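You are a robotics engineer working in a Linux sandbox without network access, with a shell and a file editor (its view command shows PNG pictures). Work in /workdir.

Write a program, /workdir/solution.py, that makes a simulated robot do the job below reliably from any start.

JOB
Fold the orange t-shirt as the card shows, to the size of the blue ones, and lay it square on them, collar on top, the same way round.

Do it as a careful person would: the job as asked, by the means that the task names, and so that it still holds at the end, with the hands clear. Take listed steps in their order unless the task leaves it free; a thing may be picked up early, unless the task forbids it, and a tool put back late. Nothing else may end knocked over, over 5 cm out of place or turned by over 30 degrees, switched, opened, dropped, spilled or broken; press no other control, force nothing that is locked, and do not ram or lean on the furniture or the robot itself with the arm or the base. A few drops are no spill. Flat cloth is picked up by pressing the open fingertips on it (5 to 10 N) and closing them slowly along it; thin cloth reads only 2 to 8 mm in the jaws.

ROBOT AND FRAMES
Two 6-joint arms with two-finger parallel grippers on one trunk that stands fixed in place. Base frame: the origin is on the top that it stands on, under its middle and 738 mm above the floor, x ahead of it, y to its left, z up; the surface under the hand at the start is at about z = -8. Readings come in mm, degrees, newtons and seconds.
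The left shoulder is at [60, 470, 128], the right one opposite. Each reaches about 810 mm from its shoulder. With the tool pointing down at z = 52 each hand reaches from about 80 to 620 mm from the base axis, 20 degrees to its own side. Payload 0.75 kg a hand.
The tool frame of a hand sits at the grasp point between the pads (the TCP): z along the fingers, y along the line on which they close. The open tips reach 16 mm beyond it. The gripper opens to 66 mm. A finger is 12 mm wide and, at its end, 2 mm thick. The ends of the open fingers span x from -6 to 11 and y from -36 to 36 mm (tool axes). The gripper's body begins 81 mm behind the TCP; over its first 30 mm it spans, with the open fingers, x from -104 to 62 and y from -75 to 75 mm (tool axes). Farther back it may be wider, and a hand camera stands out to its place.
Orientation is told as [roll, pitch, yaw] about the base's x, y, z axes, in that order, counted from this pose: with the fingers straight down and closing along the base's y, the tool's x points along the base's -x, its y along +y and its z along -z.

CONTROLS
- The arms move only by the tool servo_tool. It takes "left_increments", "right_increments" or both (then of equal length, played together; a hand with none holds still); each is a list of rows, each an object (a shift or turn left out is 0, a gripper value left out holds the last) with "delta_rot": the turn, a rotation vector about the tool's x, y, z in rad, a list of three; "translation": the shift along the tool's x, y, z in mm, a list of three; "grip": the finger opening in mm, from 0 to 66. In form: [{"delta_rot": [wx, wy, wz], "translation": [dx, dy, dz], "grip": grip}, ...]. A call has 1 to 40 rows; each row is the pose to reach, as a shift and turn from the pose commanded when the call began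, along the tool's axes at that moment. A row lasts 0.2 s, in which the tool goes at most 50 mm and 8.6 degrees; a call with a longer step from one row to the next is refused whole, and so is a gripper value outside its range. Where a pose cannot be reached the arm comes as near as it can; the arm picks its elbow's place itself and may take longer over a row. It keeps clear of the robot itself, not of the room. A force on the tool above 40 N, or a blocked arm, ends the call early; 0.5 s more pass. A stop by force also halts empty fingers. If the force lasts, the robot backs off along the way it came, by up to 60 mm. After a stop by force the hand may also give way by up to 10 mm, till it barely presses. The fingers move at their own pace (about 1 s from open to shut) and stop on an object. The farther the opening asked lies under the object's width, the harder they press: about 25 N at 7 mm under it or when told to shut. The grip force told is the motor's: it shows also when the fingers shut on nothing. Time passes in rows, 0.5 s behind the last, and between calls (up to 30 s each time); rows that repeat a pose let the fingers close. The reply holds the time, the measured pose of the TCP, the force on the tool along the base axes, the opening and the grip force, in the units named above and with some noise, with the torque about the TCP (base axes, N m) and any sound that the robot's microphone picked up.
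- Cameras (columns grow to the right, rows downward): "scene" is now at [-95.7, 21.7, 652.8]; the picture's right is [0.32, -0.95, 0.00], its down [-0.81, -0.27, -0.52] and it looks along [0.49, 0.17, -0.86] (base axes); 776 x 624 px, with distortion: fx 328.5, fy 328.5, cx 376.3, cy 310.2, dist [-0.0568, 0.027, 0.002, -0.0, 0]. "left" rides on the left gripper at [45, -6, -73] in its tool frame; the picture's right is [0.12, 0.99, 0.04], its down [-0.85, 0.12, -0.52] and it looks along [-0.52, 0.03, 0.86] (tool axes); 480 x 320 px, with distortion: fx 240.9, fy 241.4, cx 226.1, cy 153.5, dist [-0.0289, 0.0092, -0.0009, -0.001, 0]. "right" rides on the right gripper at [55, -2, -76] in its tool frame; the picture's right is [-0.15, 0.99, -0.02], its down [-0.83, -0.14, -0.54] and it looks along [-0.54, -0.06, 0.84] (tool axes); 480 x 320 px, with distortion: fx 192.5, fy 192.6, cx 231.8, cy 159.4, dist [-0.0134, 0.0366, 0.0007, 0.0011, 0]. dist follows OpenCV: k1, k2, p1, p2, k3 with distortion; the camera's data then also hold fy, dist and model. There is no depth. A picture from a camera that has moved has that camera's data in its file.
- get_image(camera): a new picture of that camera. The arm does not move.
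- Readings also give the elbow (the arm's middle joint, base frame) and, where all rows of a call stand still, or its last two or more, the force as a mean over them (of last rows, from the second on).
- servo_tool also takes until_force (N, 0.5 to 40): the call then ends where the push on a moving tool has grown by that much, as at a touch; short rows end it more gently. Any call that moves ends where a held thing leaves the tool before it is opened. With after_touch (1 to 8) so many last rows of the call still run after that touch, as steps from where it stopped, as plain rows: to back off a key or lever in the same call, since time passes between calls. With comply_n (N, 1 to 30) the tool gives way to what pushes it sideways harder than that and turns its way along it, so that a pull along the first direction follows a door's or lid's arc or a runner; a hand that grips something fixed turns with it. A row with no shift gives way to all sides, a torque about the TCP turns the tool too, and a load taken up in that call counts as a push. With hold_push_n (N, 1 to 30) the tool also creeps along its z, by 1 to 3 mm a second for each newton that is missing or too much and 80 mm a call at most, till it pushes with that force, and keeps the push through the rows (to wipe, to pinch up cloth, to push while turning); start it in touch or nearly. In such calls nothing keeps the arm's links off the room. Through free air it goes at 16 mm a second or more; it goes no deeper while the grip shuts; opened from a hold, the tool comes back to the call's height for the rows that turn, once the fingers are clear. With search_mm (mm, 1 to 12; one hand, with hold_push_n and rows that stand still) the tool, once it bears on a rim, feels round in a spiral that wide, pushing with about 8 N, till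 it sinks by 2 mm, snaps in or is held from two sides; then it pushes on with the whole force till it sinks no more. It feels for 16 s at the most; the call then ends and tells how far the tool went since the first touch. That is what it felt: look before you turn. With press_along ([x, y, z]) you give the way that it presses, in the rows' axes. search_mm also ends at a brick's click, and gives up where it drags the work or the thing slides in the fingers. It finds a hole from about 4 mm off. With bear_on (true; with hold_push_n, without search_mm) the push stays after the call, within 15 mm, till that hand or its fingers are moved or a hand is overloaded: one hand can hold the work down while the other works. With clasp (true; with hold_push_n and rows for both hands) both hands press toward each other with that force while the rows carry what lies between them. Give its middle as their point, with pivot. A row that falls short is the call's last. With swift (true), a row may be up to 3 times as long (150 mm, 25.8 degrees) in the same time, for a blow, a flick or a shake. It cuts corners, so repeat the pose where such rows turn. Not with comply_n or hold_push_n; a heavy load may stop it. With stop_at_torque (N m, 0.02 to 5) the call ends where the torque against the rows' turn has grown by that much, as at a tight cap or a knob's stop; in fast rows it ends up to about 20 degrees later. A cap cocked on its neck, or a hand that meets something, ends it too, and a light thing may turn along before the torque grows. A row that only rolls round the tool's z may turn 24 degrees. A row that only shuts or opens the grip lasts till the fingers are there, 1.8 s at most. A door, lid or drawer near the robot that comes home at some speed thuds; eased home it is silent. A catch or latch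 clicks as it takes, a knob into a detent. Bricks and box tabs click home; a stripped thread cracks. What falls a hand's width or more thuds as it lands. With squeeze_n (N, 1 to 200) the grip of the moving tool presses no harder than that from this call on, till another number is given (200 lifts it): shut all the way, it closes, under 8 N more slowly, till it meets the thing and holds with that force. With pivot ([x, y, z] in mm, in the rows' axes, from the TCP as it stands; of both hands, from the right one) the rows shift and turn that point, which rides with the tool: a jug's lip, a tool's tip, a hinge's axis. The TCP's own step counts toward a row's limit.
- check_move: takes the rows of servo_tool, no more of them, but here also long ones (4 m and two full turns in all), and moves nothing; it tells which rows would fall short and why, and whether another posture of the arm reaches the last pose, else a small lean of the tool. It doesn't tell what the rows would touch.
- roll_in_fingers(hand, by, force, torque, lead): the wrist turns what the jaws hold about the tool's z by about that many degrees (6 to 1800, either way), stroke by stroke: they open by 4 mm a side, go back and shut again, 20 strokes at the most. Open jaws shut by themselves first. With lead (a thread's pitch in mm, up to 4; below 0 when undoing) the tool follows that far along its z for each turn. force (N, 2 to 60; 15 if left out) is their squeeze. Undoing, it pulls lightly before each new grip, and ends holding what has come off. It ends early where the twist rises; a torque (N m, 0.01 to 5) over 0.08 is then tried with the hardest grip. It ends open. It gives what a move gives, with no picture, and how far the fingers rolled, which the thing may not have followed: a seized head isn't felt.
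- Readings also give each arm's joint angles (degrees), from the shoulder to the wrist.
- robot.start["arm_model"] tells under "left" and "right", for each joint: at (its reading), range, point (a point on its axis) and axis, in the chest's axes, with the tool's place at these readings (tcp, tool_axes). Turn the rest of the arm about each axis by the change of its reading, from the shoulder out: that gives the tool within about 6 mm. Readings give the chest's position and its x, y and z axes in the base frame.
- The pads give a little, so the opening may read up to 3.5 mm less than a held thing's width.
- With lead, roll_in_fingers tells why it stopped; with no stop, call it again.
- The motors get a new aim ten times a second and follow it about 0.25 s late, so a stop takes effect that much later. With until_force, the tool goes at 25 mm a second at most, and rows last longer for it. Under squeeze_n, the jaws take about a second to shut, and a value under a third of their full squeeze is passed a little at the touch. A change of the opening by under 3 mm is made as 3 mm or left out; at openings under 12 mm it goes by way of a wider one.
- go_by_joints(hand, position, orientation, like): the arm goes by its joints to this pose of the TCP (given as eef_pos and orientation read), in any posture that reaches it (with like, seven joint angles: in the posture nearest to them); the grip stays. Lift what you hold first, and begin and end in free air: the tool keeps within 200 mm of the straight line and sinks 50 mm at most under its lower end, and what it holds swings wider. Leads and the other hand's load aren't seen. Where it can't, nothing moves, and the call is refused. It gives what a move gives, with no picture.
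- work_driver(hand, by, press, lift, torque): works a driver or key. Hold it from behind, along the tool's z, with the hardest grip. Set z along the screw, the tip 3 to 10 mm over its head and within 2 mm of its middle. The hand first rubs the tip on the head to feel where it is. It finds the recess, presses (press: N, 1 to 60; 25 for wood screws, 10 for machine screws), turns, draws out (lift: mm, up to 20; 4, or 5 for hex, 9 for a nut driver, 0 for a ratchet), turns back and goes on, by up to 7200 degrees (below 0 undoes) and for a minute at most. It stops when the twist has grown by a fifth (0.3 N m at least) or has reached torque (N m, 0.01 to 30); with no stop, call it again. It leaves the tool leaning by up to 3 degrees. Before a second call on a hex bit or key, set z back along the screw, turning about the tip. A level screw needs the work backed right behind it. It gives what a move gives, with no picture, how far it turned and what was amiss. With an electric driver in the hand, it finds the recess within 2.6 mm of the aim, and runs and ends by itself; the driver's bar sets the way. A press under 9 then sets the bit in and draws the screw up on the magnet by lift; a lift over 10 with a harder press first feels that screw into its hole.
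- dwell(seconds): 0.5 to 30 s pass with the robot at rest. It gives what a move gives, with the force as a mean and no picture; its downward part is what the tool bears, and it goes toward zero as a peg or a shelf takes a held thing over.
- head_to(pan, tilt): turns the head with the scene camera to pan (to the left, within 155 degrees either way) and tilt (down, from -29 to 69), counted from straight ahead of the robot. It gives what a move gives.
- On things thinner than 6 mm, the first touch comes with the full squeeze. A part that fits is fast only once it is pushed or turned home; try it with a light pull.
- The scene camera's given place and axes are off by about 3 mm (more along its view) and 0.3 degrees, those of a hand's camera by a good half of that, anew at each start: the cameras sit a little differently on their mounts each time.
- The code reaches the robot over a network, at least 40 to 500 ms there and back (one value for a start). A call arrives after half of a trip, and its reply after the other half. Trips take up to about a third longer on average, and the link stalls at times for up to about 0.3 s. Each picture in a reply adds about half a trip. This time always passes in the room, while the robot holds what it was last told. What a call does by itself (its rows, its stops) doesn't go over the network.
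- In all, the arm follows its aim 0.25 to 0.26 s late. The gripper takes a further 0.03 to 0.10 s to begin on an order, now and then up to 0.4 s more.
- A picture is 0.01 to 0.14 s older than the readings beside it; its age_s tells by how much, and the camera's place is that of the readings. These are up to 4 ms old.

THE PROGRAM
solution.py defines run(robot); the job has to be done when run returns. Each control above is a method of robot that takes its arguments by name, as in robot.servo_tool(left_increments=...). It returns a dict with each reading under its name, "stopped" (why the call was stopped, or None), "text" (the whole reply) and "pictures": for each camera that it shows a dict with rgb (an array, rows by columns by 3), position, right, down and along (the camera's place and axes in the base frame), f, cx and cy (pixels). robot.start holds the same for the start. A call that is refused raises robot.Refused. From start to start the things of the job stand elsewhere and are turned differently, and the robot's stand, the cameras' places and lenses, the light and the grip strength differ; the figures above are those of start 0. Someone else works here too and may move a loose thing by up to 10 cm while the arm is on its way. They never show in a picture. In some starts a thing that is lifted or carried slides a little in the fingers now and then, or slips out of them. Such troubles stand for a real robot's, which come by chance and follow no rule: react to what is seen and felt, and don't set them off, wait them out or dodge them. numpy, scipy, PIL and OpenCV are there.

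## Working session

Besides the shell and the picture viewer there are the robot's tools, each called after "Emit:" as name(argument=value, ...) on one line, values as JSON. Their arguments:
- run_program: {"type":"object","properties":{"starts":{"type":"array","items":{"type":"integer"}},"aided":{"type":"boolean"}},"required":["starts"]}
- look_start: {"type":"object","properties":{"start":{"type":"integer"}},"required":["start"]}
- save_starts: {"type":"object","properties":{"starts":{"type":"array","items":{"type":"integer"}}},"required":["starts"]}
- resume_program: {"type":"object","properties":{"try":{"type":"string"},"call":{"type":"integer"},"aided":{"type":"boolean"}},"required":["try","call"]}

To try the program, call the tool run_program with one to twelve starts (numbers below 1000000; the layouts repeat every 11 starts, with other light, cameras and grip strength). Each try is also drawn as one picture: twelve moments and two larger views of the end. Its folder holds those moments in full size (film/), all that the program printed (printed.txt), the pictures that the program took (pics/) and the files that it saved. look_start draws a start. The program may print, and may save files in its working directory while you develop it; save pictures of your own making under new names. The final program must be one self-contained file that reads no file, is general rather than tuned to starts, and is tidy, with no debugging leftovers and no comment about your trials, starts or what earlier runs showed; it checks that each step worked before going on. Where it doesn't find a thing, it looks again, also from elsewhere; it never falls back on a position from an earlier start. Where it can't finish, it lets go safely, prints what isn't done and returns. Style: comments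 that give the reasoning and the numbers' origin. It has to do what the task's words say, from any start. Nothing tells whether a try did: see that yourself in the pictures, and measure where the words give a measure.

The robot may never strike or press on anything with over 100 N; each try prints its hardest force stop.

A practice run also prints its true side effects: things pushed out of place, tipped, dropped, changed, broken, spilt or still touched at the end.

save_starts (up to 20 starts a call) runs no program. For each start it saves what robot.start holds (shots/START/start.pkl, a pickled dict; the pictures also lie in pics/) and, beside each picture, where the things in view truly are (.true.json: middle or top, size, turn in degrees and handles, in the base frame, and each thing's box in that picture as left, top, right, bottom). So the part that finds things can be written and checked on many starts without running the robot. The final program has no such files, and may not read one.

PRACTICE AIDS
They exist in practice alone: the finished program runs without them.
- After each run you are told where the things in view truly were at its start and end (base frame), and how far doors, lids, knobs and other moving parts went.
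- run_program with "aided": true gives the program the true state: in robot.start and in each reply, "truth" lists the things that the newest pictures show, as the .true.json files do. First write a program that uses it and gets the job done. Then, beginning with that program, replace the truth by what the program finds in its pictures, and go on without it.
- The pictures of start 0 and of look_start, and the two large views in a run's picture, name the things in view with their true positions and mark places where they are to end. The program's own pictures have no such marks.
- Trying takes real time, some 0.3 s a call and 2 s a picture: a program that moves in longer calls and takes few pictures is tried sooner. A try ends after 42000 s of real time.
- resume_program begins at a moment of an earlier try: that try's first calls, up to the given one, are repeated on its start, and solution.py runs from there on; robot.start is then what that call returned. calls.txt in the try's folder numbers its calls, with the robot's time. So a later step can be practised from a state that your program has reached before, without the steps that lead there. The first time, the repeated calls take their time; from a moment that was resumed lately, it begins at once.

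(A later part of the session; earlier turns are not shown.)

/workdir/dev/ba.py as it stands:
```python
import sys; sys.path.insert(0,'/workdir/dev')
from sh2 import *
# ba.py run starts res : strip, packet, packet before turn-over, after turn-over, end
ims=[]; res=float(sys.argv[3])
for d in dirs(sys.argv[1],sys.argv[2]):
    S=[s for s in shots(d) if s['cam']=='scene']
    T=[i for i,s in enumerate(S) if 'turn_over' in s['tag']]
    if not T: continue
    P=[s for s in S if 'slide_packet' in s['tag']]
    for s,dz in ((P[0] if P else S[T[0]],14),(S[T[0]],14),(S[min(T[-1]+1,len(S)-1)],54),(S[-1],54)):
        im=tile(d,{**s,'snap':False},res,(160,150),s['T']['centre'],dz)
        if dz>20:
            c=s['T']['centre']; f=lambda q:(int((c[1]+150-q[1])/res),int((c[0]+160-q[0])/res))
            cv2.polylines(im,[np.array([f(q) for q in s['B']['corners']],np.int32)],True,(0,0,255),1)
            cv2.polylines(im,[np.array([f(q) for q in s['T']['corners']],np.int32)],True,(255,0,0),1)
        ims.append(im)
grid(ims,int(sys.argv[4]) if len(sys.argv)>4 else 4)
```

```bash
cd /workdir && cat src/40_handling.py
```

```text
# ---------------------------------------------------------------------------
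# Handling cloth: the moves that all steps of the job are made of.
# ---------------------------------------------------------------------------

TRAVEL_Z = 115.0    # fingertips at this height pass over the heap and the pile
HEAD_TILT = 54      # so the scene camera shows the whole table

# Where the fingertips meet on the cloth and how they get there.  In a scoop the inner finger pins
# the cloth down at that point, and the outer one comes along the table in the direction of closing.
Grip = namedtuple("Grip", "point closing opening scoop")


def corner_grip(shirt, tip, depth=14, opening=44):
    """The fingers straddle a corner and pleat up all its layers.  The less cloth
    stands out beyond the grip, the less can stay folded over when it is laid down."""
    out = shirt.pointing(tip)
    return Grip(tip - depth * out, left_of(out), opening, False)


def edge_grip(edge, inward, depth):
    """The fingers take an edge by its two faces, which leaves no pleat in it."""
    return Grip(edge + depth * inward, inward, min(depth + 16, 66), True)


def lowest_corner(aim):
    """How far a corner of the tilted fingertips lies below the point between them; the pads give a little."""
    x, y, _ = tool_axes(aim)[2]
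    return 0.8 * max(6 * x, -11 * x) + aim[6] / 2 * max(abs(y) - np.sin(np.radians(5)), 0)


def parked(hand):
    """An aim beside the work, out of the scene camera's way."""
    return np.array([300.0, 440.0 * SIDE[hand], 230.0, 0.0, 0.0, 0.0, 50.0])


def clear_of_mast(hand, aim):
    """The aim, leant so far that the hand's body stays off the trunk."""
    for extra in range(0, 45, 2):
        leant = within_reach(hand, changed(aim, lean=aim[4:6] - extra * unit(aim[:2])))
        if leant is not None and mast_gap(balls(hand, leant)) > MARGIN:
            return leant
    raise Trouble(f"the {hand} hand cannot get to {np.round(aim[:3])}")


def apart(aims):
    """The aims, with two hands leant away from each other as far as their bodies need."""
    if len(aims) == 1:
        return aims
    for extra in range(0, 60, 4):
        leant = {hand: clear_of_mast(hand, changed(aim, lean=aim[4:6] + extra * unit(aims[OTHER[hand]][:2] - aim[:2])))
                 for hand, aim in aims.items()}
        if gap(*(balls(hand, aim) for hand, aim in leant.items())) > MARGIN:
            return leant
    raise Trouble("the hands would be in each other's way")


def facing(hand, point, z, inward, opening, lean=26):
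    """The aim of one of two hands that work close together: the fingers close across the line between
    the hands and point inward along it, which keeps the hands' bodies apart."""
    yaw = wrap(heading(inward) + 90 * SIDE[hand]) - 90 * SIDE[hand]
    return np.array([*point, z, yaw, *(lean * inward), opening])


class Handling:
    def __init__(self, robot):
        self.robot = robot
        self.arms = Arms(robot)
        self.table = 0.0    # height of the table
        self.floor = {hand: 0.0 for hand in HANDS}    # the same, as each arm reads it
        self.pile = None    # the blue shirts, as last seen

    def picture(self, camera="scene"):
        return self.robot.get_image(camera=camera)["pictures"][camera]

    def search(self, find, name):
        """What a function finds in a new picture; if it finds nothing, the head looks again from other angles."""
        found = find(self.picture())
        for pan in (35, -35, 0):
            if found is None:
                self.robot.head_to(pan=pan, tilt=HEAD_TILT)
                found = find(self.picture())
                self.robot.head_to(pan=0, tilt=HEAD_TILT)
        if found is None:
            raise Trouble(f"{name} is not in view")
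        return found

    def look(self, height=4):
        """The shirt as it lies now, its border taken to be this far above the table."""
        def find(picture):
            shirt = Shirt(picture, self.table + height)
            return shirt if shirt.area > 8000 else None    # even as a heap it covers over 15000 mm2

        return self.search(find, "the orange shirt")

    def travel(self, aims):
        """Takes empty hands up and through free air; by the joints where a straight way would twist an arm too far."""
        arms = self.arms
        rise = {hand: changed(arms.aim[hand], z=TRAVEL_Z) for hand in aims if arms.aim[hand][2] < TRAVEL_Z - 30}
        smooth = {hand: aim for hand, aim in aims.items() if arms.can_follow(hand, [rise.get(hand, arms.aim[hand]), aim])}
        if rise or smooth:
            arms.go(rise, smooth)
        for hand, aim in aims.items():
            if hand in arms.unsure or hand not in smooth:
                arms.jump(hand, clear_of_mast(hand, aim))

    def park(self, hands=HANDS):
        self.travel({hand: parked(hand) for hand in hands})

    def recover(self):
        """Sets down what the hands hold and parks them."""
        arms = self.arms
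        try:
            high = [hand for hand in HANDS if arms.aim[hand][6] == 0 and arms.opening(hand) >= 1 and arms.aim[hand][2] > 100]
            if high:
                self.park([hand for hand in HANDS if hand not in high])
                arms.go(apart({hand: self.carried(hand, at(arms.aim[hand], 80)) for hand in high}))
            self.let_go([hand for hand in HANDS if dist(arms.aim[hand][:3], parked(hand)[:3]) > 40])
            self.park()
        except (Trouble, self.robot.Refused):
            # Backing off along the fingers needs no knowledge of the pose.
            rows = [{"translation": [0, 0, -back], "grip": 40} for back in (2, 4, 30, 60)]
            self.robot.servo_tool(left_increments=rows, right_increments=rows)
            for hand in HANDS:
                arms.aim[hand][6] = 40
                arms.jump(hand, parked(hand))

    def attempt(self, step, *arguments, tries=3):
        """Does a step that begins with a new look; if it goes wrong, lets go and does it again."""
        for tries_left in reversed(range(tries)):
            try:
                return step(*arguments)
            except (Trouble, self.robot.Refused) as trouble:
                log('TROUBLE', step.__name__, trouble)  #DEV
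                self.recover()
                if not tries_left:
                    raise Trouble(str(trouble)) from trouble

    def hover(self, aims, above=32):
        """Brings the hands over their aims.  Returns the aims, shifted against what the soft joints miss."""
        arms = self.arms
        arms.go(apart({hand: clear_of_mast(hand, changed(aim, z=max(TRAVEL_Z, aim[2] + 70))) for hand, aim in aims.items()}),
                {hand: clear_of_mast(hand, changed(aim, by=[0, 0, above])) for hand, aim in aims.items()})
        misses = {hand: aim[:2] - arms.measured(hand)[:2] for hand, aim in aims.items()}
        if max(np.linalg.norm(miss) for miss in misses.values()) > 25:
            arms.unsure.update(aims)
            raise Trouble("a hand did not get to its place")
        return {hand: changed(aim, by=at(0.7 * misses[hand], 0)) for hand, aim in aims.items()}

    def press(self, aims, force):
        """Sets hovering hands down at about these aims, so deep that the soft arms stay behind as they
        do under this force; the pads give by 2 mm.  Returns by how much each aim was raised for that."""
        arms = self.arms

        def behind(hand):
            return arms.measured(hand)[2] - arms.aim[hand][2]

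        wanted = {hand: behind(hand) + 2 + force * give(hand, aim) for hand, aim in aims.items()}
        raised = {hand: -wanted[hand] for hand in aims}
        for _ in range(4):
            arms.go({**{hand: changed(aim, by=[0, 0, raised[hand]]) for hand, aim in aims.items()}, "step": 14})
            lacking = {hand: wanted[hand] - behind(hand) for hand in aims}
            raised = {hand: raised[hand] - lacking[hand] for hand in aims}
            log('press', *[np.array([give(h, aims[h]), wanted[h], lacking[h], raised[h]]) for h in aims])  #DEV
            if all(lacking[hand] < 1 + 3 * give(hand, aim) for hand, aim in aims.items()):
                break
        return raised

    def correction(self, hand, shirt, point):
        """From a point of the scene camera's map to where a hovering hand's own camera sees it."""
        shift = hand_camera_shift(self.picture(hand), shirt, point, shirt.z - self.table + self.floor[hand])
        self.robot.note(shift, point)  #DEV
        if shift is None:
            raise Trouble("the shirt is not where it was seen")
        return shift

    def check_unmoved(self, shirt):
        """The hands may hide a part of the shirt, but nothing of it may show beside where it was."""
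        if value_at(shirt.distance, self.look(shirt.z - self.table).points).max() > 12:
            raise Trouble("the shirt is not where it was seen")

    def stances(self, grips):
        """The best aims for these grips, or None; a hand without a grip stays where it is."""
        if any(grip.point[0] < 80 or dist(self.pile.points, grip.point).min() < 35 for grip in grips.values()):
            return None
        # A corner can be pleated up from any direction; a scoop has to cross its edge.
        return best_postures([postures(hand, at(grips[hand].point, self.floor[hand]), grips[hand].closing, 45 if grips[hand].scoop else 90)
                              if hand in grips else [(0, None, balls(hand, within_reach(hand, self.arms.aim[hand])))]
                              for hand in HANDS])

    def pinch(self, shirt, grips, lift=30, aims=None):
        """Pinches up cloth from the table with one hand or both.  Returns the hand cameras' corrections."""
        for g in grips.values(): self.robot.mark(g.point - g.closing * g.opening * (1 if g.scoop else .5), g.point + g.closing * g.opening * (0 if g.scoop else .5))  #DEV
        aims = aims or self.stances(grips)
        if aims is None:
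            raise Trouble("the cloth is out of reach there")
        sweeps, starts = {}, {}
        for hand, grip in grips.items():
            line = left_of(toward(aims[hand][3]))
            inward = grip.scoop * line * np.sign(line @ grip.closing)
            # Tilted by 5 degrees, the outer finger is on the table when the inner one is on the cloth.
            sweeps[hand] = inward * grip.opening / 2
            starts[hand] = changed(aims[hand], by=at(-sweeps[hand], 0), lean=aims[hand][4:6] + 5 * inward, grip=grip.opening)
        starts = self.hover(starts, shirt.z - self.table + 30)
        if shirt.z - self.table < 10:
            shifts = {hand: self.correction(hand, shirt, grip.point - sweeps[hand]) for hand, grip in grips.items()}
        else:
            # A thick edge looks different from each camera, so here only the scene camera checks that nothing has moved.
            shifts = {hand: np.zeros(2) for hand in grips}
            self.check_unmoved(shirt)

        def closing(share, height):
            """The aims with the fingers so far shut, at this height above the cloth."""
            legs = {}
            for hand, aim in starts.items():
                aim = changed(aim, grip=(1 - share) * aim[6])
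                shift = at(shifts[hand] + share * sweeps[hand], height + raised[hand] + lowest_corner(aim))
                legs[hand] = clear_of_mast(hand, changed(aim, by=shift))
            return legs

        raised = {hand: 0.4 * (shirt.z - self.table) for hand in grips}    # the cloth's thickness under a fingertip
        for hand, more in self.press(closing(0, 0), 8).items():
            raised[hand] += more
        for stops in itertools.count():
            rise = [closing(1, 0), closing(1, 1.5), closing(1, 3), {**closing(1, lift), "rows": 2}]
            try:
                # At their full squeeze the closing fingers jolt the arm into a stop on force.
                self.arms.go(closing(0, 0), closing(0.2, 0), closing(0.5, -0.5), closing(0.8, -0.5), *rise, squeeze_n=20)
            except Slip:    # also told when a pleat collapses between the fingers
                self.arms.go(*rise)
            except Trouble as stop:
                pressed = [hand for hand in grips if f"({hand} hand): the force" in str(stop)]
                if not pressed or stops > 2:
                    raise
                log('TROUBLE eased', pressed)  #DEV
                raised[pressed[0]] += 3
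                continue
            break
        self.check_hold(grips)
        return shifts

    def check_hold(self, hands):
        for hand in hands:
            if self.arms.opening(hand) < 1.0:    # cloth reads 2 mm or more, empty jaws 0
                raise Trouble(f"the {hand} hand holds nothing")

    def let_go(self, hands, away=None, opening=30):
        """Opens, draws the fingers off the cloth and parks."""
        if not hands:
            return
        aims = {hand: self.arms.aim[hand] for hand in hands}
        away = away or {hand: np.zeros(2) for hand in hands}
        self.arms.go(*[{hand: changed(aim, by=at(share * away[hand], rise), grip=opening) for hand, aim in aims.items()}
                       for share, rise in ((0, 1.5), (0.2, 3), (0.6, 6), (1, 30), (1, 78))])
        self.park(hands)

    def carried(self, hand, point, turn=0.0, lean=0.0):
        """The aim that takes a holding hand to a point, as upright as it can be, turned as far as its wrist allows."""
        arm = heading(outward(hand, point))
        yaw = arm + np.clip(self.arms.aim[hand][3] + turn - arm, -160, 160)
        return clear_of_mast(hand, changed(self.arms.aim[hand], to=point, yaw=yaw, lean=lean))

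    def tilted(self, hand, point, lean, turn=0.0, ground=0.0):
        """Like carried, with as much of a lean as keeps the hand's body above the ground."""
        for share in np.linspace(1, 0, 11):
            aim = self.carried(hand, point, turn, share * lean)
            body = balls(hand, aim)[4:]
            if (body[:, 2] - body[:, 3]).min() > self.floor[hand] + ground + 18:
                break
        return aim

    def span(self):
        """From the right hand's aim to the left one's."""
        return self.arms.aim["left"][:2] - self.arms.aim["right"][:2]

    def pair(self, middle, z, width, angle=90.0):
        """Aims for both hands, the left one lying from the right one in the direction angle."""
        turn = wrap(angle - heading(self.span()))
        return apart({hand: self.carried(hand, at(middle + SIDE[hand] * width / 2 * toward(angle), self.floor[hand] + z),
                                         turn) for hand in HANDS})

    def lift_pair(self, middle, z, angle=90.0):
        """Lifts what both hands hold, then swings them round each other at a constant distance."""
        start = (self.arms.aim["left"][:3] + self.arms.aim["right"][:3]) / 2
        width, first = dist(self.arms.aim["left"][:3], self.arms.aim["right"][:3]), heading(self.span())
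        self.arms.go(*[self.pair(start[:2] + share * (middle - start[:2]), start[2] + rise * (z - start[2]),
                                 width, first + share * wrap(angle - first))
                       for share, rise in ((0.15, 0.4), (0.55, 0.8), (1, 1))])
        self.check_hold(HANDS)

    def stretch(self, limit):
        """Draws the hands apart till the cloth holds the soft arms back.  Returns their distance then."""
        arms, lags = self.arms, []
        while True:
            width = np.linalg.norm(self.span())
            reached = dist(arms.measured("left")[:2], arms.measured("right")[:2])
            lags.append(width - reached)
            # Friction alone leaves the hands up to about 14 mm short.
            if lags[-1] > max(min(lags), 12) + 9 or width >= limit - 1:
                log('stretch', width, reached)  #DEV
                return reached
            step = at(unit(self.span()) * min(20, (limit - width) / 2), 0)
            arms.go({hand: changed(arms.aim[hand], by=SIDE[hand] * step) for hand in HANDS})
```

```bash
cd /workdir && cat src/60_folding.py src/70_stacking.py
```

```text
# ---------------------------------------------------------------------------
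# Steps 2 and 3 of the card: sides and sleeves in, hem up to the collar.
# ---------------------------------------------------------------------------


def end_grips(oblong, depth):
    """Grips of both hands on the end of an oblong that is opposite the collar, a little in from its corners."""
    u, v = oblong.local(oblong.points)
    outs = {side: np.median(border(u, side * v, u.min() + 25, u.min() + 60)) - 24 for side in (1, -1)}
    wider = max(114 - sum(outs.values()), 0) / 2    # the hands get no closer to each other
    grips = {}
    for side in (1, -1):
        out = outs[side] + wider
        edge = oblong.place(-np.median(border(side * v, -u, out - 10, out + 10)), side * out)
        grips["left" if side * oblong.along[0] > 0 else "right"] = edge_grip(edge, oblong.along, depth)
    return grips


def right_seam(shirt):
    """The line of the right side's edge, between the hem and the sleeve."""
    x, y = shirt.points.T
    edge = -border(x, -y, x.min() + 40, x.min() + 220)
    slope, start = np.polyfit(42 + 4 * np.arange(len(edge)), edge, 1)
    return Frame([x.min(), start], [1, slope])


class Folding(Spreading):
    midline = None    # two points of the shirt's middle line, counted from its right seam

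    def half_widths(self):
        """How far from the middle the sides are folded, at the sleeve and at the hem.  The round folds spread when
        the second half comes to lie on them.  The hem ends up hidden and tends to open, so it is folded narrower still."""
        return self.pile.width / 2 - np.array([9.0, 18.0])

    def fold_side(self, shirt, middle, side, half_widths):
        """Folds one side in by its sleeve and its corner of the hem; the edge stays taut between the hands."""
        inward = -side * middle.across
        corner = shirt.farthest(-inward - middle.along)
        # Whatever of the sleeve lies further out than the grip would flop back and stick out.
        sleeve = shirt.farthest(0.25 * middle.along - inward)
        sleeve_hand, hem_hand = HANDS[::side]
        grips = {sleeve_hand: edge_grip(sleeve, inward, 22), hem_hand: edge_grip(corner, unit(inward + middle.along), 21)}
        shifts = self.pinch(shirt, grips, lift=14)
        radii = {hand: side * middle.local(grips[hand].point)[1] - half for hand, half in zip(grips, half_widths)}
        hinges = {hand: grip.point + shifts[hand] + radii[hand] * inward for hand, grip in grips.items()}
        # Folding mirrors the held edge, so each hand turns to the mirror image of its line of closing.
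        yaws = {hand: self.arms.aim[hand][3] for hand in HANDS}
        lines = {hand: heading(grip.closing) + wrap(yaws[hand] + 90 - heading(grip.closing), 180) for hand, grip in grips.items()}
        turns = {hand: 1.8 * wrap(heading(inward) - line) for hand, line in lines.items()}
        log('fold', *radii.values(), *turns.values())  #DEV

        def leg(across, up, rest):
            """Each hand so many radii inward and up from its hinge.  The round fold takes up 20 mm of the flap."""
            share = (1 + across) / 2
            return {**apart({hand: self.tilted(
                hand, at(hinges[hand] + inward * (across * radii[hand] - max(across, 0) * 20), self.floor[hand] + up * radii[hand] + rest),
                -inward * 30 * share, share * turns[hand]) for hand in HANDS}), "step": 32}

        self.arms.go(leg(-0.55, 0.45, 24), leg(0, 0.75, 22), leg(0.85, 0.2, 32), leg(1, 0, 22))
        self.check_hold(HANDS)
        self.let_go(HANDS, away={hand: 20 * inward for hand in HANDS}, opening=24)

    def fold_left_side(self):
        shirt = self.look()
        spread = Spread(shirt)
        self.midline = [right_seam(shirt).local(spread.place(u, 0)) for u in (0, spread.length)]
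        self.fold_side(shirt, spread, 1, self.half_widths())

    def fold_right_side(self):
        """What the first fold has missed is shared between the width and the collar's place in the middle."""
        shirt = self.look()
        hem, neck = (right_seam(shirt).place(*point) for point in self.midline)
        middle = Frame(hem, neck - hem)
        # The round fold lies about 5 mm inside its hinge.
        reached = 5 + np.array([np.quantile(border(*middle.local(shirt.points), *stretch), 0.4) for stretch in ((240, 360), (30, 110))])
        log('edge', hem, heading(middle.along), reached)  #DEV
        self.fold_side(shirt, middle, -1, self.half_widths() + np.clip(self.half_widths() - reached, -20, 20) / 2)

    def fold_hem_up(self):
        shirt = self.look(8)
        strip = Oblong(shirt.points, [1, 0])
        grips = end_grips(strip, 26)
        shifts = self.pinch(shirt, grips, lift=14)
        spots = {hand: np.array(strip.local(grip.point)) for hand, grip in grips.items()}
        u, v = strip.local(shirt.points)
        left, right = (np.median(border(u, side * v, strip.length - 120, strip.length - 30)) for side in (1, -1))
        aside = (left - right - spots["left"][1] - spots["right"][1]) / 2    # from the hem's middle to the shoulders'
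        end = strip.length - 4    # 14 mm of the hem stand out of the fingers, so it gets as far as the collar's points
        log('hemup', *spots.values(), aside)  #DEV

        def leg(u, z, lean):
            """Both grips go to their mirror images in a square fold; 4 mm outward each keep the hem taut."""
            points = {hand: strip.place(u + 26 - spot[0], spot[1] + 4 * SIDE[hand] + aside * u / end) for hand, spot in spots.items()}
            return {**apart({hand: self.tilted(hand, at(points[hand] + shifts[hand], self.floor[hand] + z),
                                               -lean * strip.along) for hand in HANDS}), "step": 32}

        # Up and down at 45 degrees, the cloth hangs straight from the hands and does not drag the rest along.
        self.arms.go(leg(95, 100, 0), leg(end / 2, end / 2, 0), leg(end - 130, 158, 10), leg(end - 45, 73, 20), leg(end, 24, 20))
        self.check_hold(HANDS)
        self.let_go(HANDS, away={hand: 25 * strip.along for hand in HANDS}, opening=26)

    def check_size(self, oblong, length, leeway):
        """Raises Trouble unless the shirt is folded to the pile's width and this length, with nothing sticking out."""
        u, v = oblong.local(oblong.points)
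        beyond = max(abs(v).max() - oblong.width / 2, abs(u - oblong.length / 2).max() - oblong.length / 2)
        log('size', oblong.middle, heading(oblong.along), 'w', oblong.width, 'l', oblong.length, 'beyond', beyond, 'fill', len(u) / oblong.width / oblong.length)  #DEV
        if max(abs(oblong.width - self.pile.width), abs(oblong.length - length) * self.pile.length / length, beyond) > 17 + leeway:
            raise Trouble(f"the shirt is folded to {oblong.width:.0f} by {oblong.length:.0f} mm, with {beyond:.0f} mm sticking out")

    def fold(self, leeway):
        self.attempt(self.fold_left_side)
        self.attempt(self.fold_right_side)
        self.check_size(Oblong(self.look(8).points, [1, 0]), 2 * self.pile.length, leeway)
        self.attempt(self.fold_hem_up)
        self.check_size(squared(self.look(14).mask, 0), self.pile.length, leeway)


# ---------------------------------------------------------------------------
# Step 4 of the card: turn it over, onto the pile.
# ---------------------------------------------------------------------------

FOLD_GRIP = 32.0    # a shallower grip on the fold misses the side flaps inside it


class Stacking(Folding):
    def slide_packet(self, goal, wanted):
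        """Slides the folded shirt aside and turns it to a heading.  The two fingertips
        pin all its layers together in its middle, so that it keeps its shape."""
        hand = HANDS[self.side < 0]
        shirt = self.look(14)
        packet = squared(shirt.mask, 0)
        turn = wrap(wanted - heading(packet.along) - 90 * self.side) + 90 * self.side
        log('slide', packet.middle, heading(packet.along), packet.width, packet.length, '->', goal, wanted)  #DEV
        arm = heading(outward(hand, (packet.middle + goal) / 2))
        yaw = arm + wrap(heading(packet.across) + turn / 2 - arm, 180) - turn / 2
        aims = [np.array([*(packet.middle + share * (goal - packet.middle)), self.floor[hand] + 7, yaw + share * turn, 0, 0, 66])
                for share in np.linspace(0, 1, 7)]
        self.travel({hand: changed(aims[0], z=TRAVEL_Z)})
        self.hover({hand: aims[0]}, 55)
        self.check_unmoved(shirt)
        depth = 12 * give(hand, aims[0]) + self.press({hand: aims[0]}, 12)[hand]
        self.arms.go(*[{hand: changed(aim, by=[0, 0, depth - 12 * give(hand, aim)]), "step": 30} for aim in aims],
                     {}, {hand: changed(aims[-1], z=80)})
        self.park([hand])

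    def swap_places(self):
        """Slides the packet aside and the pile into the middle.  Turning the packet over will swap its ends,
        so it is left pointing against the pile."""
        along = self.lengthwise()
        self.attempt(self.slide_packet, np.array([280, 190 * self.side]), heading(-along), tries=1)
        self.slide_pile(Frame([305 - 20 * along[0], -60 * self.side], along),
                        lambda way, turn: np.linalg.norm(way) < 25 and abs(turn) < 12)

    def holding(self, frame, spots, back, z, pitch=0, step=40):
        """A leg with the hands over their spots (u, v) in a frame, so much nearer to its collar and pointing toward that."""
        return {**{hand: pitched(facing(hand, frame.place(u + back, v), self.floor[hand] + z, -np.sign(v) * frame.across, 0),
                                 pitch * frame.along) for hand, (u, v) in spots.items()}, "step": step}

    def laying_legs(self, spots, shift):
        """Cloth does not slide on cloth, so the loose ends come down from above, where they are to stay, and the fold
        follows in an arc.  They hang 200 mm below the hands and 20 to 45 mm ahead of them.  The legs count from the
        pile's edge at the collar; the shift (u, v) moves the whole packet along u and its collar along v."""
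        pile = self.pile
        return [self.holding(Frame(pile.place(shift[0], shift[1] * np.clip(1 - ahead / 198, 0, 1)), pile.along),
                             spots, pile.length - FOLD_GRIP - ahead, z, pitch)
                for ahead, z, pitch in ((-45, 275, 0), (-22, 248, 0), (-17, 218, 0), (43, 222, 0), (93, 208, 8),
                                        (148, 160, 20), (183, 105, 28), (198, PILE_HEIGHT + 24, 28))]

    def fit(self):
        """How the shirt lies on the pile: by how much (u, v) its collar's end misses the pile's, and its fault."""
        pile, shirt = self.pile, self.look(PILE_HEIGHT)
        u, v = pile.local(shirt.points)
        top = np.median(border(v, u, -55, 55))
        sides = np.array([border(u, side * v, top - 150, top - 25) for side in (1, -1)])
        left, right = np.median(sides[:, -15:], axis=1)
        edges = np.median(sides, axis=1)
        out = np.array([v.max(), -v.min()]) - edges
        off = [*(edges - pile.width / 2), edges.sum() - pile.width, top - pile.length]
        white = shirt.white_print()
        log('fit', top - pile.length, (left - right) / 2, 'edges', edges, 'out', out, u.max() - top, 'white', len(white), np.array(pile.local(white.mean(0))) if len(white) else 0, 'spine', -np.median(border(v, -u, -55, 55)))  #DEV
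        return np.array([top - pile.length, (left - right) / 2]), max(np.abs(off).max() - 17, out.max() - 12, u.max() - top - 22)

    def turn_over_onto_pile(self):
        """Hangs the packet up by its fold and lays it down with the other face up, the collar first."""
        arms, pile, shirt = self.arms, self.pile, self.look(20)
        packet = squared(shirt.mask, heading(-pile.along))
        log('packet', packet.middle, heading(packet.along), packet.width, packet.length)  #DEV
        grips = end_grips(packet, FOLD_GRIP)
        spots = {hand: packet.local(grip.point) for hand, grip in grips.items()}
        log('spots', spots)  #DEV
        self.pinch(shirt, grips, lift=14, aims=self.holding(packet, spots, 0, 0))
        # 3 mm outward each keep the fold taut.
        spots = {hand: (u, v + 3 * np.sign(v)) for hand, (u, v) in spots.items()}
        arms.go(*[self.holding(packet, spots, *leg, step=32) for leg in ((25, 90), (90, 170), (120, 215), (120, 275))])
        self.check_hold(HANDS)
        self.stacked = True
        spots = {hand: (FOLD_GRIP, -v) for hand, (u, v) in spots.items()}
        shift = np.zeros(2)
        for lays_left in (2, 1, 0):
            legs = self.laying_legs(spots, shift)
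            arms.go(*legs[:2])
            self.robot.snap()  #DEV
            arms.go(*legs[2:])
            self.check_hold(HANDS)
            miss, fault = self.fit()
            if abs(miss).max() < 11 - 2 * lays_left or not lays_left:
                break
            # With the same grip it comes down in the same way again, so it is peeled off and laid that much aside.
            shift = np.clip(shift - [1, 1.3] * miss, -35, 35)
            arms.go(*legs[-2:2:-1], legs[0])
        self.let_go(HANDS, away={hand: -22 * pile.along for hand in HANDS})


class Job(Stacking):
    def work(self):
        self.attempt(self.survey)
        self.clear_table()
        self.spread_out()
        self.fold(20)
        self.swap_places()
        self.attempt(self.turn_over_onto_pile, tries=1)
        self.fit(); log(tm(self.robot.T, self.robot.B))
        if self.arms.reply['time_s'] > 300: return
        self.slide_pile(self.home, lambda way, turn: np.linalg.norm(way) < 22 and abs(turn) < 14)
        log(tm(self.robot.T, self.robot.B))
```

```bash
cd /workdir && python3 dev/ba.py 050 23,25,26,27,28,30,31,32,33 1.5 6
```

```text
(no output)
```

View /workdir/pics/a.png

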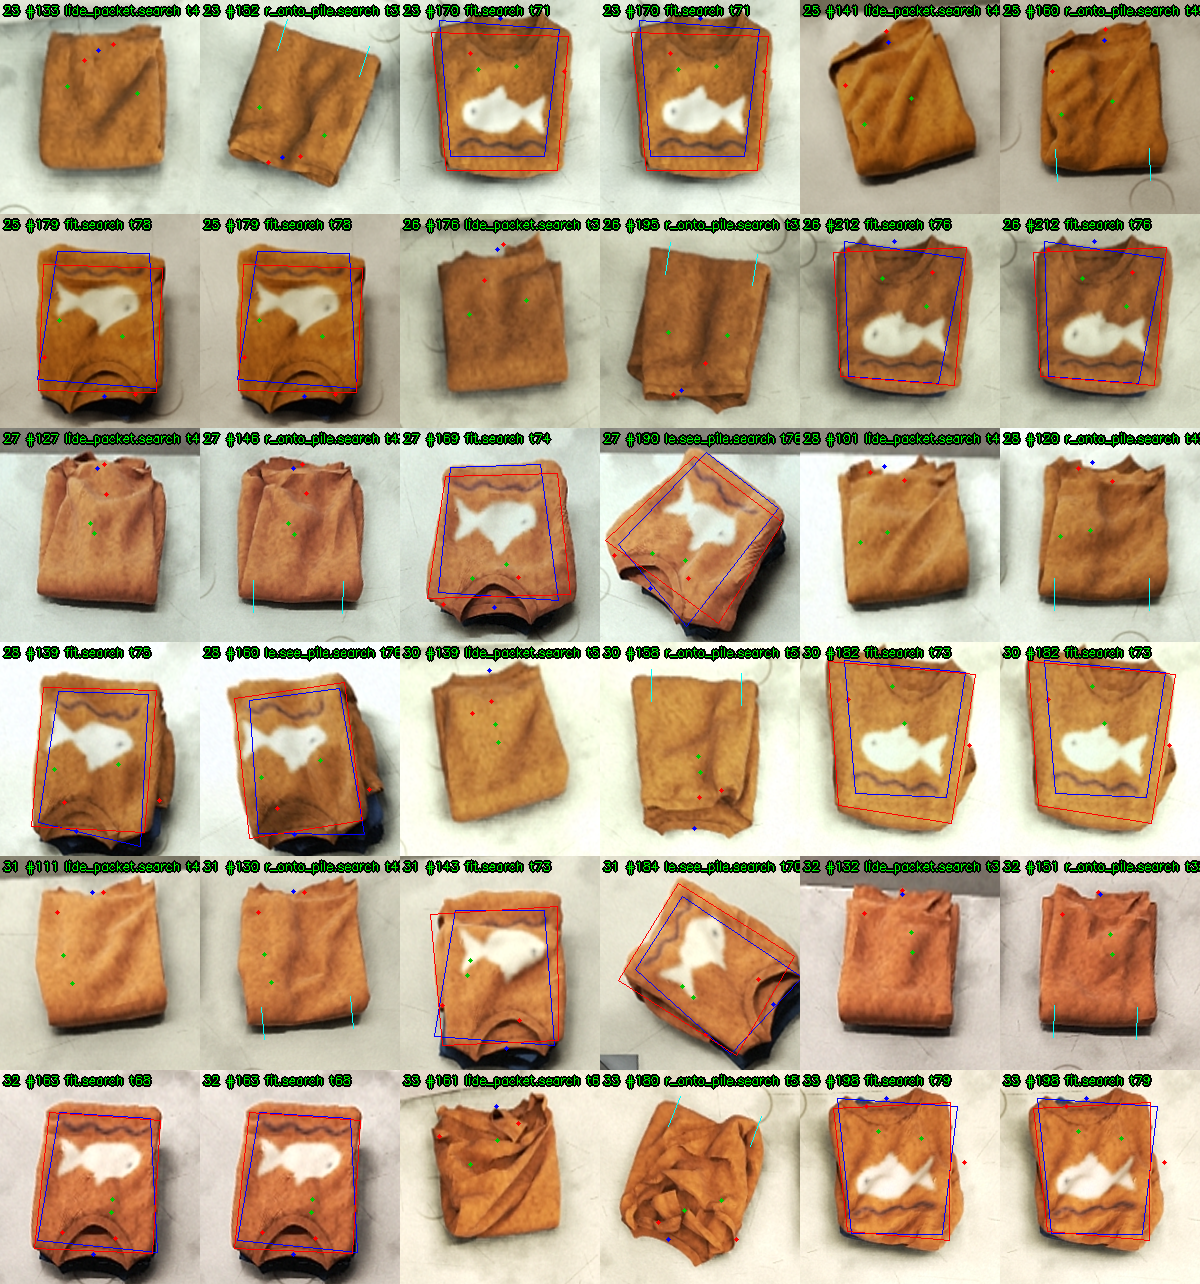

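```bash
cd /workdir && cat src/45_pushing.py src/50_spreading.py
```

```text
# ---------------------------------------------------------------------------
# Sliding the pile.  Only the middle of the table is within reach of both hands,
# and both the folding and the laying need it.  So the pile is slid aside, then
# to the middle, and at last, with the shirt on it, back to where it stood.
# ---------------------------------------------------------------------------

MM_PER_DEGREE = 2.5    # a corner of the pile is 140 mm from its middle
# A thing that slides on a table turns by d / r^2 per mm, where the force passes its middle by d.
GYRATION = 75.0        # that r for the pile: the mean radius of its underside

# A push on the side whose inward normal has the heading face, at a point of the pile, which shifts and turns
# the pile so much; all in the pile's axes, from its middle.
Push = namedtuple("Push", "face contact shift turn")


def possible_pushes(pile):
    """Pushes in which the pile follows two fingertips without slipping."""
    pushes = []
    for face, slant, lever in itertools.product((0, 90, 180, 270), range(-28, 29, 7), range(-36, 37, 6)):
        depth, half = np.roll([pile.length, pile.width], face // 90) / 2
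        aside = -(lever + depth * toward(slant)[1]) / toward(slant)[0]
        for length in range(20, 360, 15):
            turn = np.degrees(lever * length / GYRATION**2)
            if abs(aside) < half - 48 and abs(turn) < 55:    # both fingers stay off the corners
                pushes.append(Push(face, aside * toward(face + 90) - depth * toward(face),
                                   length * toward(face + slant + turn / 2), turn))
    return pushes


def pushed(pile, push, share):
    """The pile's axes, from its middle, after a share of a push."""
    start = Frame(pile.middle, pile.along)
    return Frame(start.place(*(share * push.shift)), toward(heading(pile.along) + share * push.turn))


def still_to_go(frame, goal):
    return np.array([*frame.local(goal.origin), MM_PER_DEGREE * wrap(heading(goal.along) - heading(frame.along))])


def trespass(points):
    """By how much points come too near the trunk's foot, the arms' base plates or the table's far edge."""
    x, y = points.T
    return max((60 - np.hypot(x, y)).max(), np.minimum(185 - x, abs(y) - 350).max(), x.max() - 530, 0)


class Pushing(Handling):
    home = None        # where the pile has to end, from its middle
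    stacked = False    # whether the orange shirt lies on it
    turned = None      # by how much a push has turned it since it was last seen; None if there was no push

    def see_pile(self):
        """Finds the pile anew.  If someone has moved it from its place before the robot did, that is its place now."""
        before = self.pile
        if self.stacked:
            angle = heading(before.along) + (self.turned or 0)
            self.pile = self.search(lambda picture: find_stack(picture, self.table, angle), "the pile")
        else:
            self.pile = self.search(lambda picture: find_pile(picture, self.table), "the pile")
        log('pile', self.pile.middle, heading(self.pile.along), self.pile.width, self.pile.length)  #DEV
        if before is not None:    # its size is best seen before it is touched
            self.pile.resize(before.length, before.width)
        if before is None or (self.turned is None and dist(before.middle, self.home.origin) < 1):
            self.home = Frame(self.pile.middle, self.pile.along)
        self.turned = None

    def push_aims(self, push, hand, lean):
        """A hand's aims for a push, from 25 mm short of the pile on; None if its arm cannot follow them."""
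        aims, yaw = [], heading(self.pile.along) + push.face
        arm = heading(outward(hand, pushed(self.pile, push, 0.5).place(*push.contact)))
        yaw = arm + wrap(yaw + push.turn / 2 - arm, 180) - push.turn / 2
        # The tips push the lowest shirt at half its height; leaning fingers lie 0.2 mm a degree lower than they read.
        z = self.floor[hand] + 10 + 0.2 * lean
        # The soft pile yields by 6 mm.
        for share, ahead in ((0, -25), (0, 2), (1 / 3, 6), (2 / 3, 6), (1, 6)):
            frame = pushed(self.pile, push, share)
            normal = toward(heading(frame.along) + push.face)
            aims.append(np.array([*(frame.place(*push.contact) + ahead * normal), z,
                                  yaw + share * push.turn, *(lean * normal), 66.0]))
            if elbow(hand, aims[-1]) is None:
                return None
        return aims if all(mast_gap(balls(hand, aim)) > MARGIN for aim in aims) else None

    def plan_push(self, goal):
        """The push that gets the pile nearest to a goal, or to where one more push would get it there."""
        pile, pushes = self.pile, possible_pushes(self.pile)
        effects = np.array([[*push.shift, MM_PER_DEGREE * push.turn] for push in pushes])
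        rests = np.array([still_to_go(pushed(pile, push, 1), goal) for push in pushes])
        costs = (cKDTree(np.vstack([effects, np.zeros(3)])).query(rests)[0] + 0.6 * np.linalg.norm(rests, axis=1)
                 + 0.03 * np.linalg.norm(effects, axis=1))
        rim = [(u * pile.length / 2, v * pile.width / 2) for u, v in itertools.product((-1, 0, 1), repeat=2)]

        def nearness(frame, points):
            return trespass(np.array([frame.place(*point) for point in points]))

        allowed = 5 + max(nearness(frame, rim) for frame in (Frame(pile.middle, pile.along), goal))
        for push in (pushes[index] for index in np.argsort(costs)[:1500]):
            fingers = [push.contact - 25 * toward(push.face) + side * 35 * toward(push.face + 90) for side in (1, -1)]
            if all(nearness(pushed(pile, push, share), rim + fingers) <= allowed for share in (0, 0.35, 0.7, 1)):
                # The fingers lean forward, so that they touch only the lowest shirt.
                for lean, hand in itertools.product((22, 30, 14), HANDS):
                    aims = self.push_aims(push, hand, lean)
                    if aims:
                        return push, hand, aims
        raise Trouble("no hand can push the pile that way")

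    def sweep(self, hand, aims, turn):
        """Takes a hand along aims that move the pile, and makes up on the way for what the soft arm sags and trails."""
        self.travel({hand: changed(aims[0], z=TRAVEL_Z)})
        # The hand may hide a part of the pile, but nothing of it may show beside where it was.
        now = places(pile_patch(self.picture(), self.table, self.stacked))[::10]
        if np.count_nonzero(cKDTree(self.pile.points).query(now)[0] > 15) > 60:
            raise Trouble("the pile is not where it was seen")
        self.turned = turn
        lag = np.array([0, 0, 4.0])
        for index, aim in enumerate(aims):
            self.arms.go({hand: changed(aim, by=lag), "step": 35})
            lag = np.clip(lag + [0.6, 0.6, 1] * (aim - self.arms.measured(hand))[:3], [-12, -12, -2 if index else 4], [12, 12, 20])
        self.arms.go({hand: changed(self.arms.aim[hand], by=at(-aims[-1][4:6], 15))}, {hand: changed(self.arms.aim[hand], by=at(-aims[-1][4:6], 90))})
        self.park([hand])

    def push_pile(self, goal):
        push, hand, aims = self.plan_push(goal)
        log('push', hand, push.face, push.contact, '->', pushed(self.pile, push, 1).origin, heading(pushed(self.pile, push, 1).along))  #DEV
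        self.sweep(hand, aims, push.turn)

    def drag_pile(self, goal):
        """Draws the bare pile along an arc, by two fingertips pressed lightly into its top."""
        pile, hand = self.pile, HANDS[self.side > 0]
        way, turn = goal.origin - pile.middle, wrap(heading(goal.along) - heading(pile.along))
        if abs(turn) > 0.35 * np.linalg.norm(way) + 8:    # twisted on the spot, the shirts would shift on each other
            way, turn = way + [0, -120 * self.side], turn / 2
        start = toward(heading(way) - turn / 2)
        lever = np.clip(GYRATION**2 * np.radians(turn) / max(np.linalg.norm(way), 1), -45, 45)
        spot = 15 * start - lever * left_of(start)
        arm = heading(outward(hand, pile.middle + way / 2))
        yaw = arm + wrap(heading(way) - arm, 180) - turn / 2
        log('drag', hand, way, turn)  #DEV
        aims = []
        for share in np.linspace(0, 1, 3 + int(np.linalg.norm(way) / 90)):
            chord = share * np.linalg.norm(way) * np.sinc(share * turn / 360) / np.sinc(turn / 360)
            point = (pile.middle + chord * toward(heading(start) + share * turn / 2)
                     + np.linalg.norm(spot) * toward(heading(spot) + share * turn))
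            aims.append(clear_of_mast(hand, np.array([*point, self.floor[hand] + 22, yaw + share * turn, 0, 0, 66])))
        self.sweep(hand, aims, turn)

    def slide_pile(self, goal, arrived):
        """Slides the pile toward a goal until a function of the shift and turn still to go says that it has arrived."""
        for _ in range(9):
            self.see_pile()
            if arrived(goal.origin - self.pile.middle, wrap(heading(goal.along) - heading(self.pile.along))):
                return
            with suppress(Trouble):
                self.attempt(self.push_pile if self.stacked else self.drag_pile, goal, tries=1)
        raise Trouble("the pile does not get to where it is slid")
# ---------------------------------------------------------------------------
# Step 1 of the card: face down, spread flat.
# ---------------------------------------------------------------------------

HEM_X = 136.0    # the spread shirt reaches from here, just before the trunk, to the end of the arms' common reach


class Spreading(Pushing):
    side = 1    # the side of the table, 1 for the left, on which the pile does not stand

    def feel_table(self):
        """Sets both hands down on bare spots, a little deeper each time, till the table holds them up."""
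        colours = level_map(self.picture(), 0.0)
        room = ndimage.distance_transform_edt(~(largest(is_orange(colours)) | largest(is_blue(colours))))
        aims = {}
        for hand in HANDS:
            spots = np.array([(x, y * SIDE[hand]) for y in (130, 200, 270, 340) for x in (440, 480, 330, 140)], float)
            spot = spots[np.argmax(np.minimum(value_at(room, spots), 60))]
            aims[hand] = changed(parked(hand), to=at(spot, 0), yaw=heading(outward(hand, spot)), grip=20)
        aims = self.hover(aims, 20)
        for z in range(-2, -40, -5):
            self.arms.go({**{hand: changed(aim, z=z) for hand, aim in aims.items()}, "step": 8})
            self.floor = {hand: self.arms.measured(hand)[2] for hand in HANDS}
            if min(self.floor.values()) > z + 1.5:
                break
        self.table = float(np.mean(list(self.floor.values())))
        self.park()

    def survey(self):
        for hand in HANDS:
            self.arms.jump(hand, parked(hand))
        self.robot.head_to(pan=0, tilt=HEAD_TILT)
        self.feel_table()
        self.see_pile()
        self.side = 1 if self.pile.middle[1] < 0 else -1

    def lengthwise(self):
        """Both hands can lay the shirt only along x; of the two ways, the one nearer to the pile's own."""
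        return np.array([np.sign(self.home.along[0]) or 1.0, 0.0])

    def clear_table(self):
        """Slides the pile beyond the reach of the spread shirt's sleeves."""
        self.slide_pile(Frame([320, -385 * self.side], self.lengthwise()),
                        lambda *_: (self.side * self.pile.points[:, 1]).max() < -262)

    def draw_out(self, height):
        """Takes a heap in its middle at this height and drags it away from the pile, so that an end of the shirt trails."""
        arms, side = self.arms, self.side
        middle = self.look(height - 10).points.mean(0)
        hand = "left" if middle[1] + 30 * side > 0 else "right"
        aim = changed(parked(hand), to=at(middle, self.floor[hand] + height), yaw=heading(outward(hand, middle)))
        arms.go({hand: changed(aim, z=140)}, {hand: aim, "step": 35},
                *[{hand: changed(aim, by=[0, 0, -1.2 * k], grip=0)} for k in (1, 2, 3, 4, 5)],
                {hand: changed(aim, z=200, grip=0)}, squeeze_n=20)
        self.check_hold([hand])
        arms.go({hand: self.carried(hand, [310, -70 * side, 370])},
                {hand: self.carried(hand, [310, side * (250 if SIDE[hand] == side else 190), 45]), "step": 45})
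        self.let_go([hand])
        return "heap"

    def pass_on(self, hand):
        """Lets the shirt hang from one hand, trails its lowest point on the table and takes that with the other."""
        arms, other = self.arms, OTHER[hand]
        if arms.aim[other][6] == 0:
            aside = arms.aim[hand][:2] + 50 * SIDE[hand] * unit(self.span())
            arms.go({hand: self.carried(hand, at(aside, 330))},
                    {hand: self.carried(hand, at(aside, 420)), other: changed(arms.aim[other], grip=50)})
        arms.go({hand: self.carried(hand, [285, -60 * SIDE[hand], 520]), other: parked(other)}, {},
                {hand: self.carried(hand, [300, 205 * SIDE[hand], 250]), "step": 40})
        self.check_hold([hand])
        shirt = self.look()
        self.pinch(shirt, {other: corner_grip(shirt, shirt.farthest([0, SIDE[other]]), 17)})

    def lay_diagonally(self, shirt, turn):
        """From any grip the lowest point is a far end of the shirt, so passing it on ends with one hand at a
        corner of the hem and the other at the opposite shoulder.  Laid down so, it shows a third corner."""
        for angle in turn - 90 * self.side + np.array([0, 45, -45, 90, -90, 135, -135, 180]):
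            tip = shirt.farthest(toward(angle))
            hand = "left" if tip[1] + 100 * toward(angle)[1] > 0 else "right"
            grips = {hand: corner_grip(shirt, tip, 17)}
            if self.stances(grips):
                break
        self.pinch(shirt, grips)
        self.pass_on(hand)
        self.pass_on(OTHER[hand])
        y = 25 * self.side
        self.arms.go(self.pair([340, y], 340, 400))
        width = self.stretch(480)
        self.arms.go(self.pair([450, y], 310, width), {**self.pair([180, y], 30, width), "step": 45})
        self.let_go(HANDS)
        return "diagonal"

    def two_grips(self, shirt, left, right):
        """Grips of the left and the right hand on these two corners, or None if the arms would have to cross."""
        grips = {hand: edge_grip(point, -shirt.pointing(point), 21) for hand, point in zip(HANDS, (left, right))}
        return grips if abs(wrap(heading(left - right) - 90)) < 140 and self.stances(grips) else None

    def hang(self, shirt, grips, width):
        """Lets the shirt hang from two grips that are at most this far apart.  Returns their distance."""
        self.pinch(shirt, grips)
        self.lift_pair(np.array([340, 0]), 455)
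        return self.stretch(width)

    def lay_by_hem(self, shirt, grips):
        """Lays the shirt toward the robot; the side that faced the robot comes to lie underneath."""
        arms = self.arms
        width = self.hang(shirt, grips, 292)
        self.robot.snap()  #DEV
        # The corners unbend best from fingers that close nearly along their diagonals.
        arms.go({hand: self.carried(hand, [480, SIDE[hand] * width / 2, 460], wrap(90 - arms.aim[hand][3], 180) - 30 * SIDE[hand])
                 for hand in HANDS})
        # The collar comes down about 30 mm too far out, and the last of the way draws the shirt smooth.
        arms.go(*[{**self.pair([x, 0], z, width), "step": step}
                  for x, z, step in ((600, 460, 28), (590, 415, 30), (HEM_X + 80, 50, 45), (HEM_X, 18, 30))])
        self.let_go(HANDS, away={hand: np.array([-12, 15 * SIDE[hand]]) for hand in HANDS})
        return "hem"

    def lay_by_shoulders(self, shirt, grips):
        """Lays the shirt so that its hem lies open and, once taken up, leaves the front facing the robot."""
        width = self.hang(shirt, grips, 275)
        if len(self.look(200).white_print()) > 300:
            # The front faces the robot already.  Sideways on, the hands can swap sides and so keep it that way.
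            angle, legs = 90 - 90 * self.side, [(300, -110, 430), (290, 215, 130), (290, 215, 60)]
        else:
            angle, legs = 90, [(520, 0, 445), (200, 0, 100), (140, 0, 45)]
        log('shoulders', angle)  #DEV
        self.lift_pair(np.array([legs[0][0], self.side * legs[0][1]]), legs[0][2], angle)
        self.arms.go(*[{**self.pair([x, self.side * y], z, width, angle), "step": 42} for x, y, z in legs[1:]])
        self.let_go(HANDS)
        return "shoulders" if angle == 90 else "sideways"

    def lay_anew(self, shirt, pattern, done):
        """Takes the next step toward the spread shirt and returns its name; done lists the steps so far."""
        if shirt.area < 45000 and done[-1:] != ["heap"] and done[-2:] != ["failed"] * 2:
            return self.draw_out(25 if done else 48)
        hem, shoulders = pattern.hem, pattern.shoulders
        # Taken straight, the hem keeps the upper side up; taken crosswise, it turns the shirt over.
        straight, crosswise = (hem.left, hem.right), (hem.right, hem.left)
        if done[-1:] == ["sideways"]:
            hem_ways = [straight]
        elif pattern.face_up or done[-1:] == ["shoulders"]:
            hem_ways = [crosswise]
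        else:
            hem_ways = [straight, crosswise]
        if done[-3:] == ["hem"] * 3:
            hem_ways = []
        stuck = done[-2:] == ["failed"] * 2 or (len(done) > 6 and "diagonal" not in done[-7:])
        if pattern.score > 22 and shirt.area > 70000 and not stuck:
            for most in (55, 100):
                for lay, corners, ways in ((self.lay_by_hem, hem, hem_ways),
                                           (self.lay_by_shoulders, shoulders, [sorted(shoulders[:2], key=lambda point: -point[1])])):
                    for way in ways if corners.miss < most and dist(corners.left, corners.right) > 150 else ():
                        grips = self.two_grips(shirt, *way)
                        if grips:
                            return lay(shirt, grips)
        return self.lay_diagonally(shirt, (0, 0, 50, -50)[len(done) % 4])

    def spread_out(self):
        done = []
        for _ in range(16):
            shirt = self.look()
            pattern = Pattern(shirt)
            log('pattern', shirt.area, float(pattern.score), heading(pattern.along), 'hem', pattern.hem.miss, 'sh', pattern.shoulders.miss, 'up', pattern.face_up)  #DEV
            if shirt.area > 120000 and abs(heading(pattern.along)) < 20 and len(shirt.white_print()) < 300:
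                spread = Spread(shirt)
                log('spread', spread.origin, heading(spread.along), 'w', spread.width, 'l', spread.length, 'sl', spread.sleeve, 'miss', spread.missing)  #DEV
                # A smooth shirt measures about 310 by 418 mm; a sleeve that reaches under 168 mm may be tucked under.
                fault = max(294 - spread.width, 408 - spread.length, 168 - spread.sleeve, spread.missing - 16)
                if fault <= 2 * max(done.count("hem") - 2, 0) and dist(spread.origin, [HEM_X + 10, 0]) < 48:
                    return
            if self.arms.reply['time_s'] > self.cap: raise SystemExit  #DEV
            try:
                done.append(self.attempt(self.lay_anew, shirt, pattern, done, tries=1))
            except Trouble:
                done.append("failed")
            log('STEP', done[-1])  #DEV
        raise Trouble("the shirt does not come to lie spread out")
```

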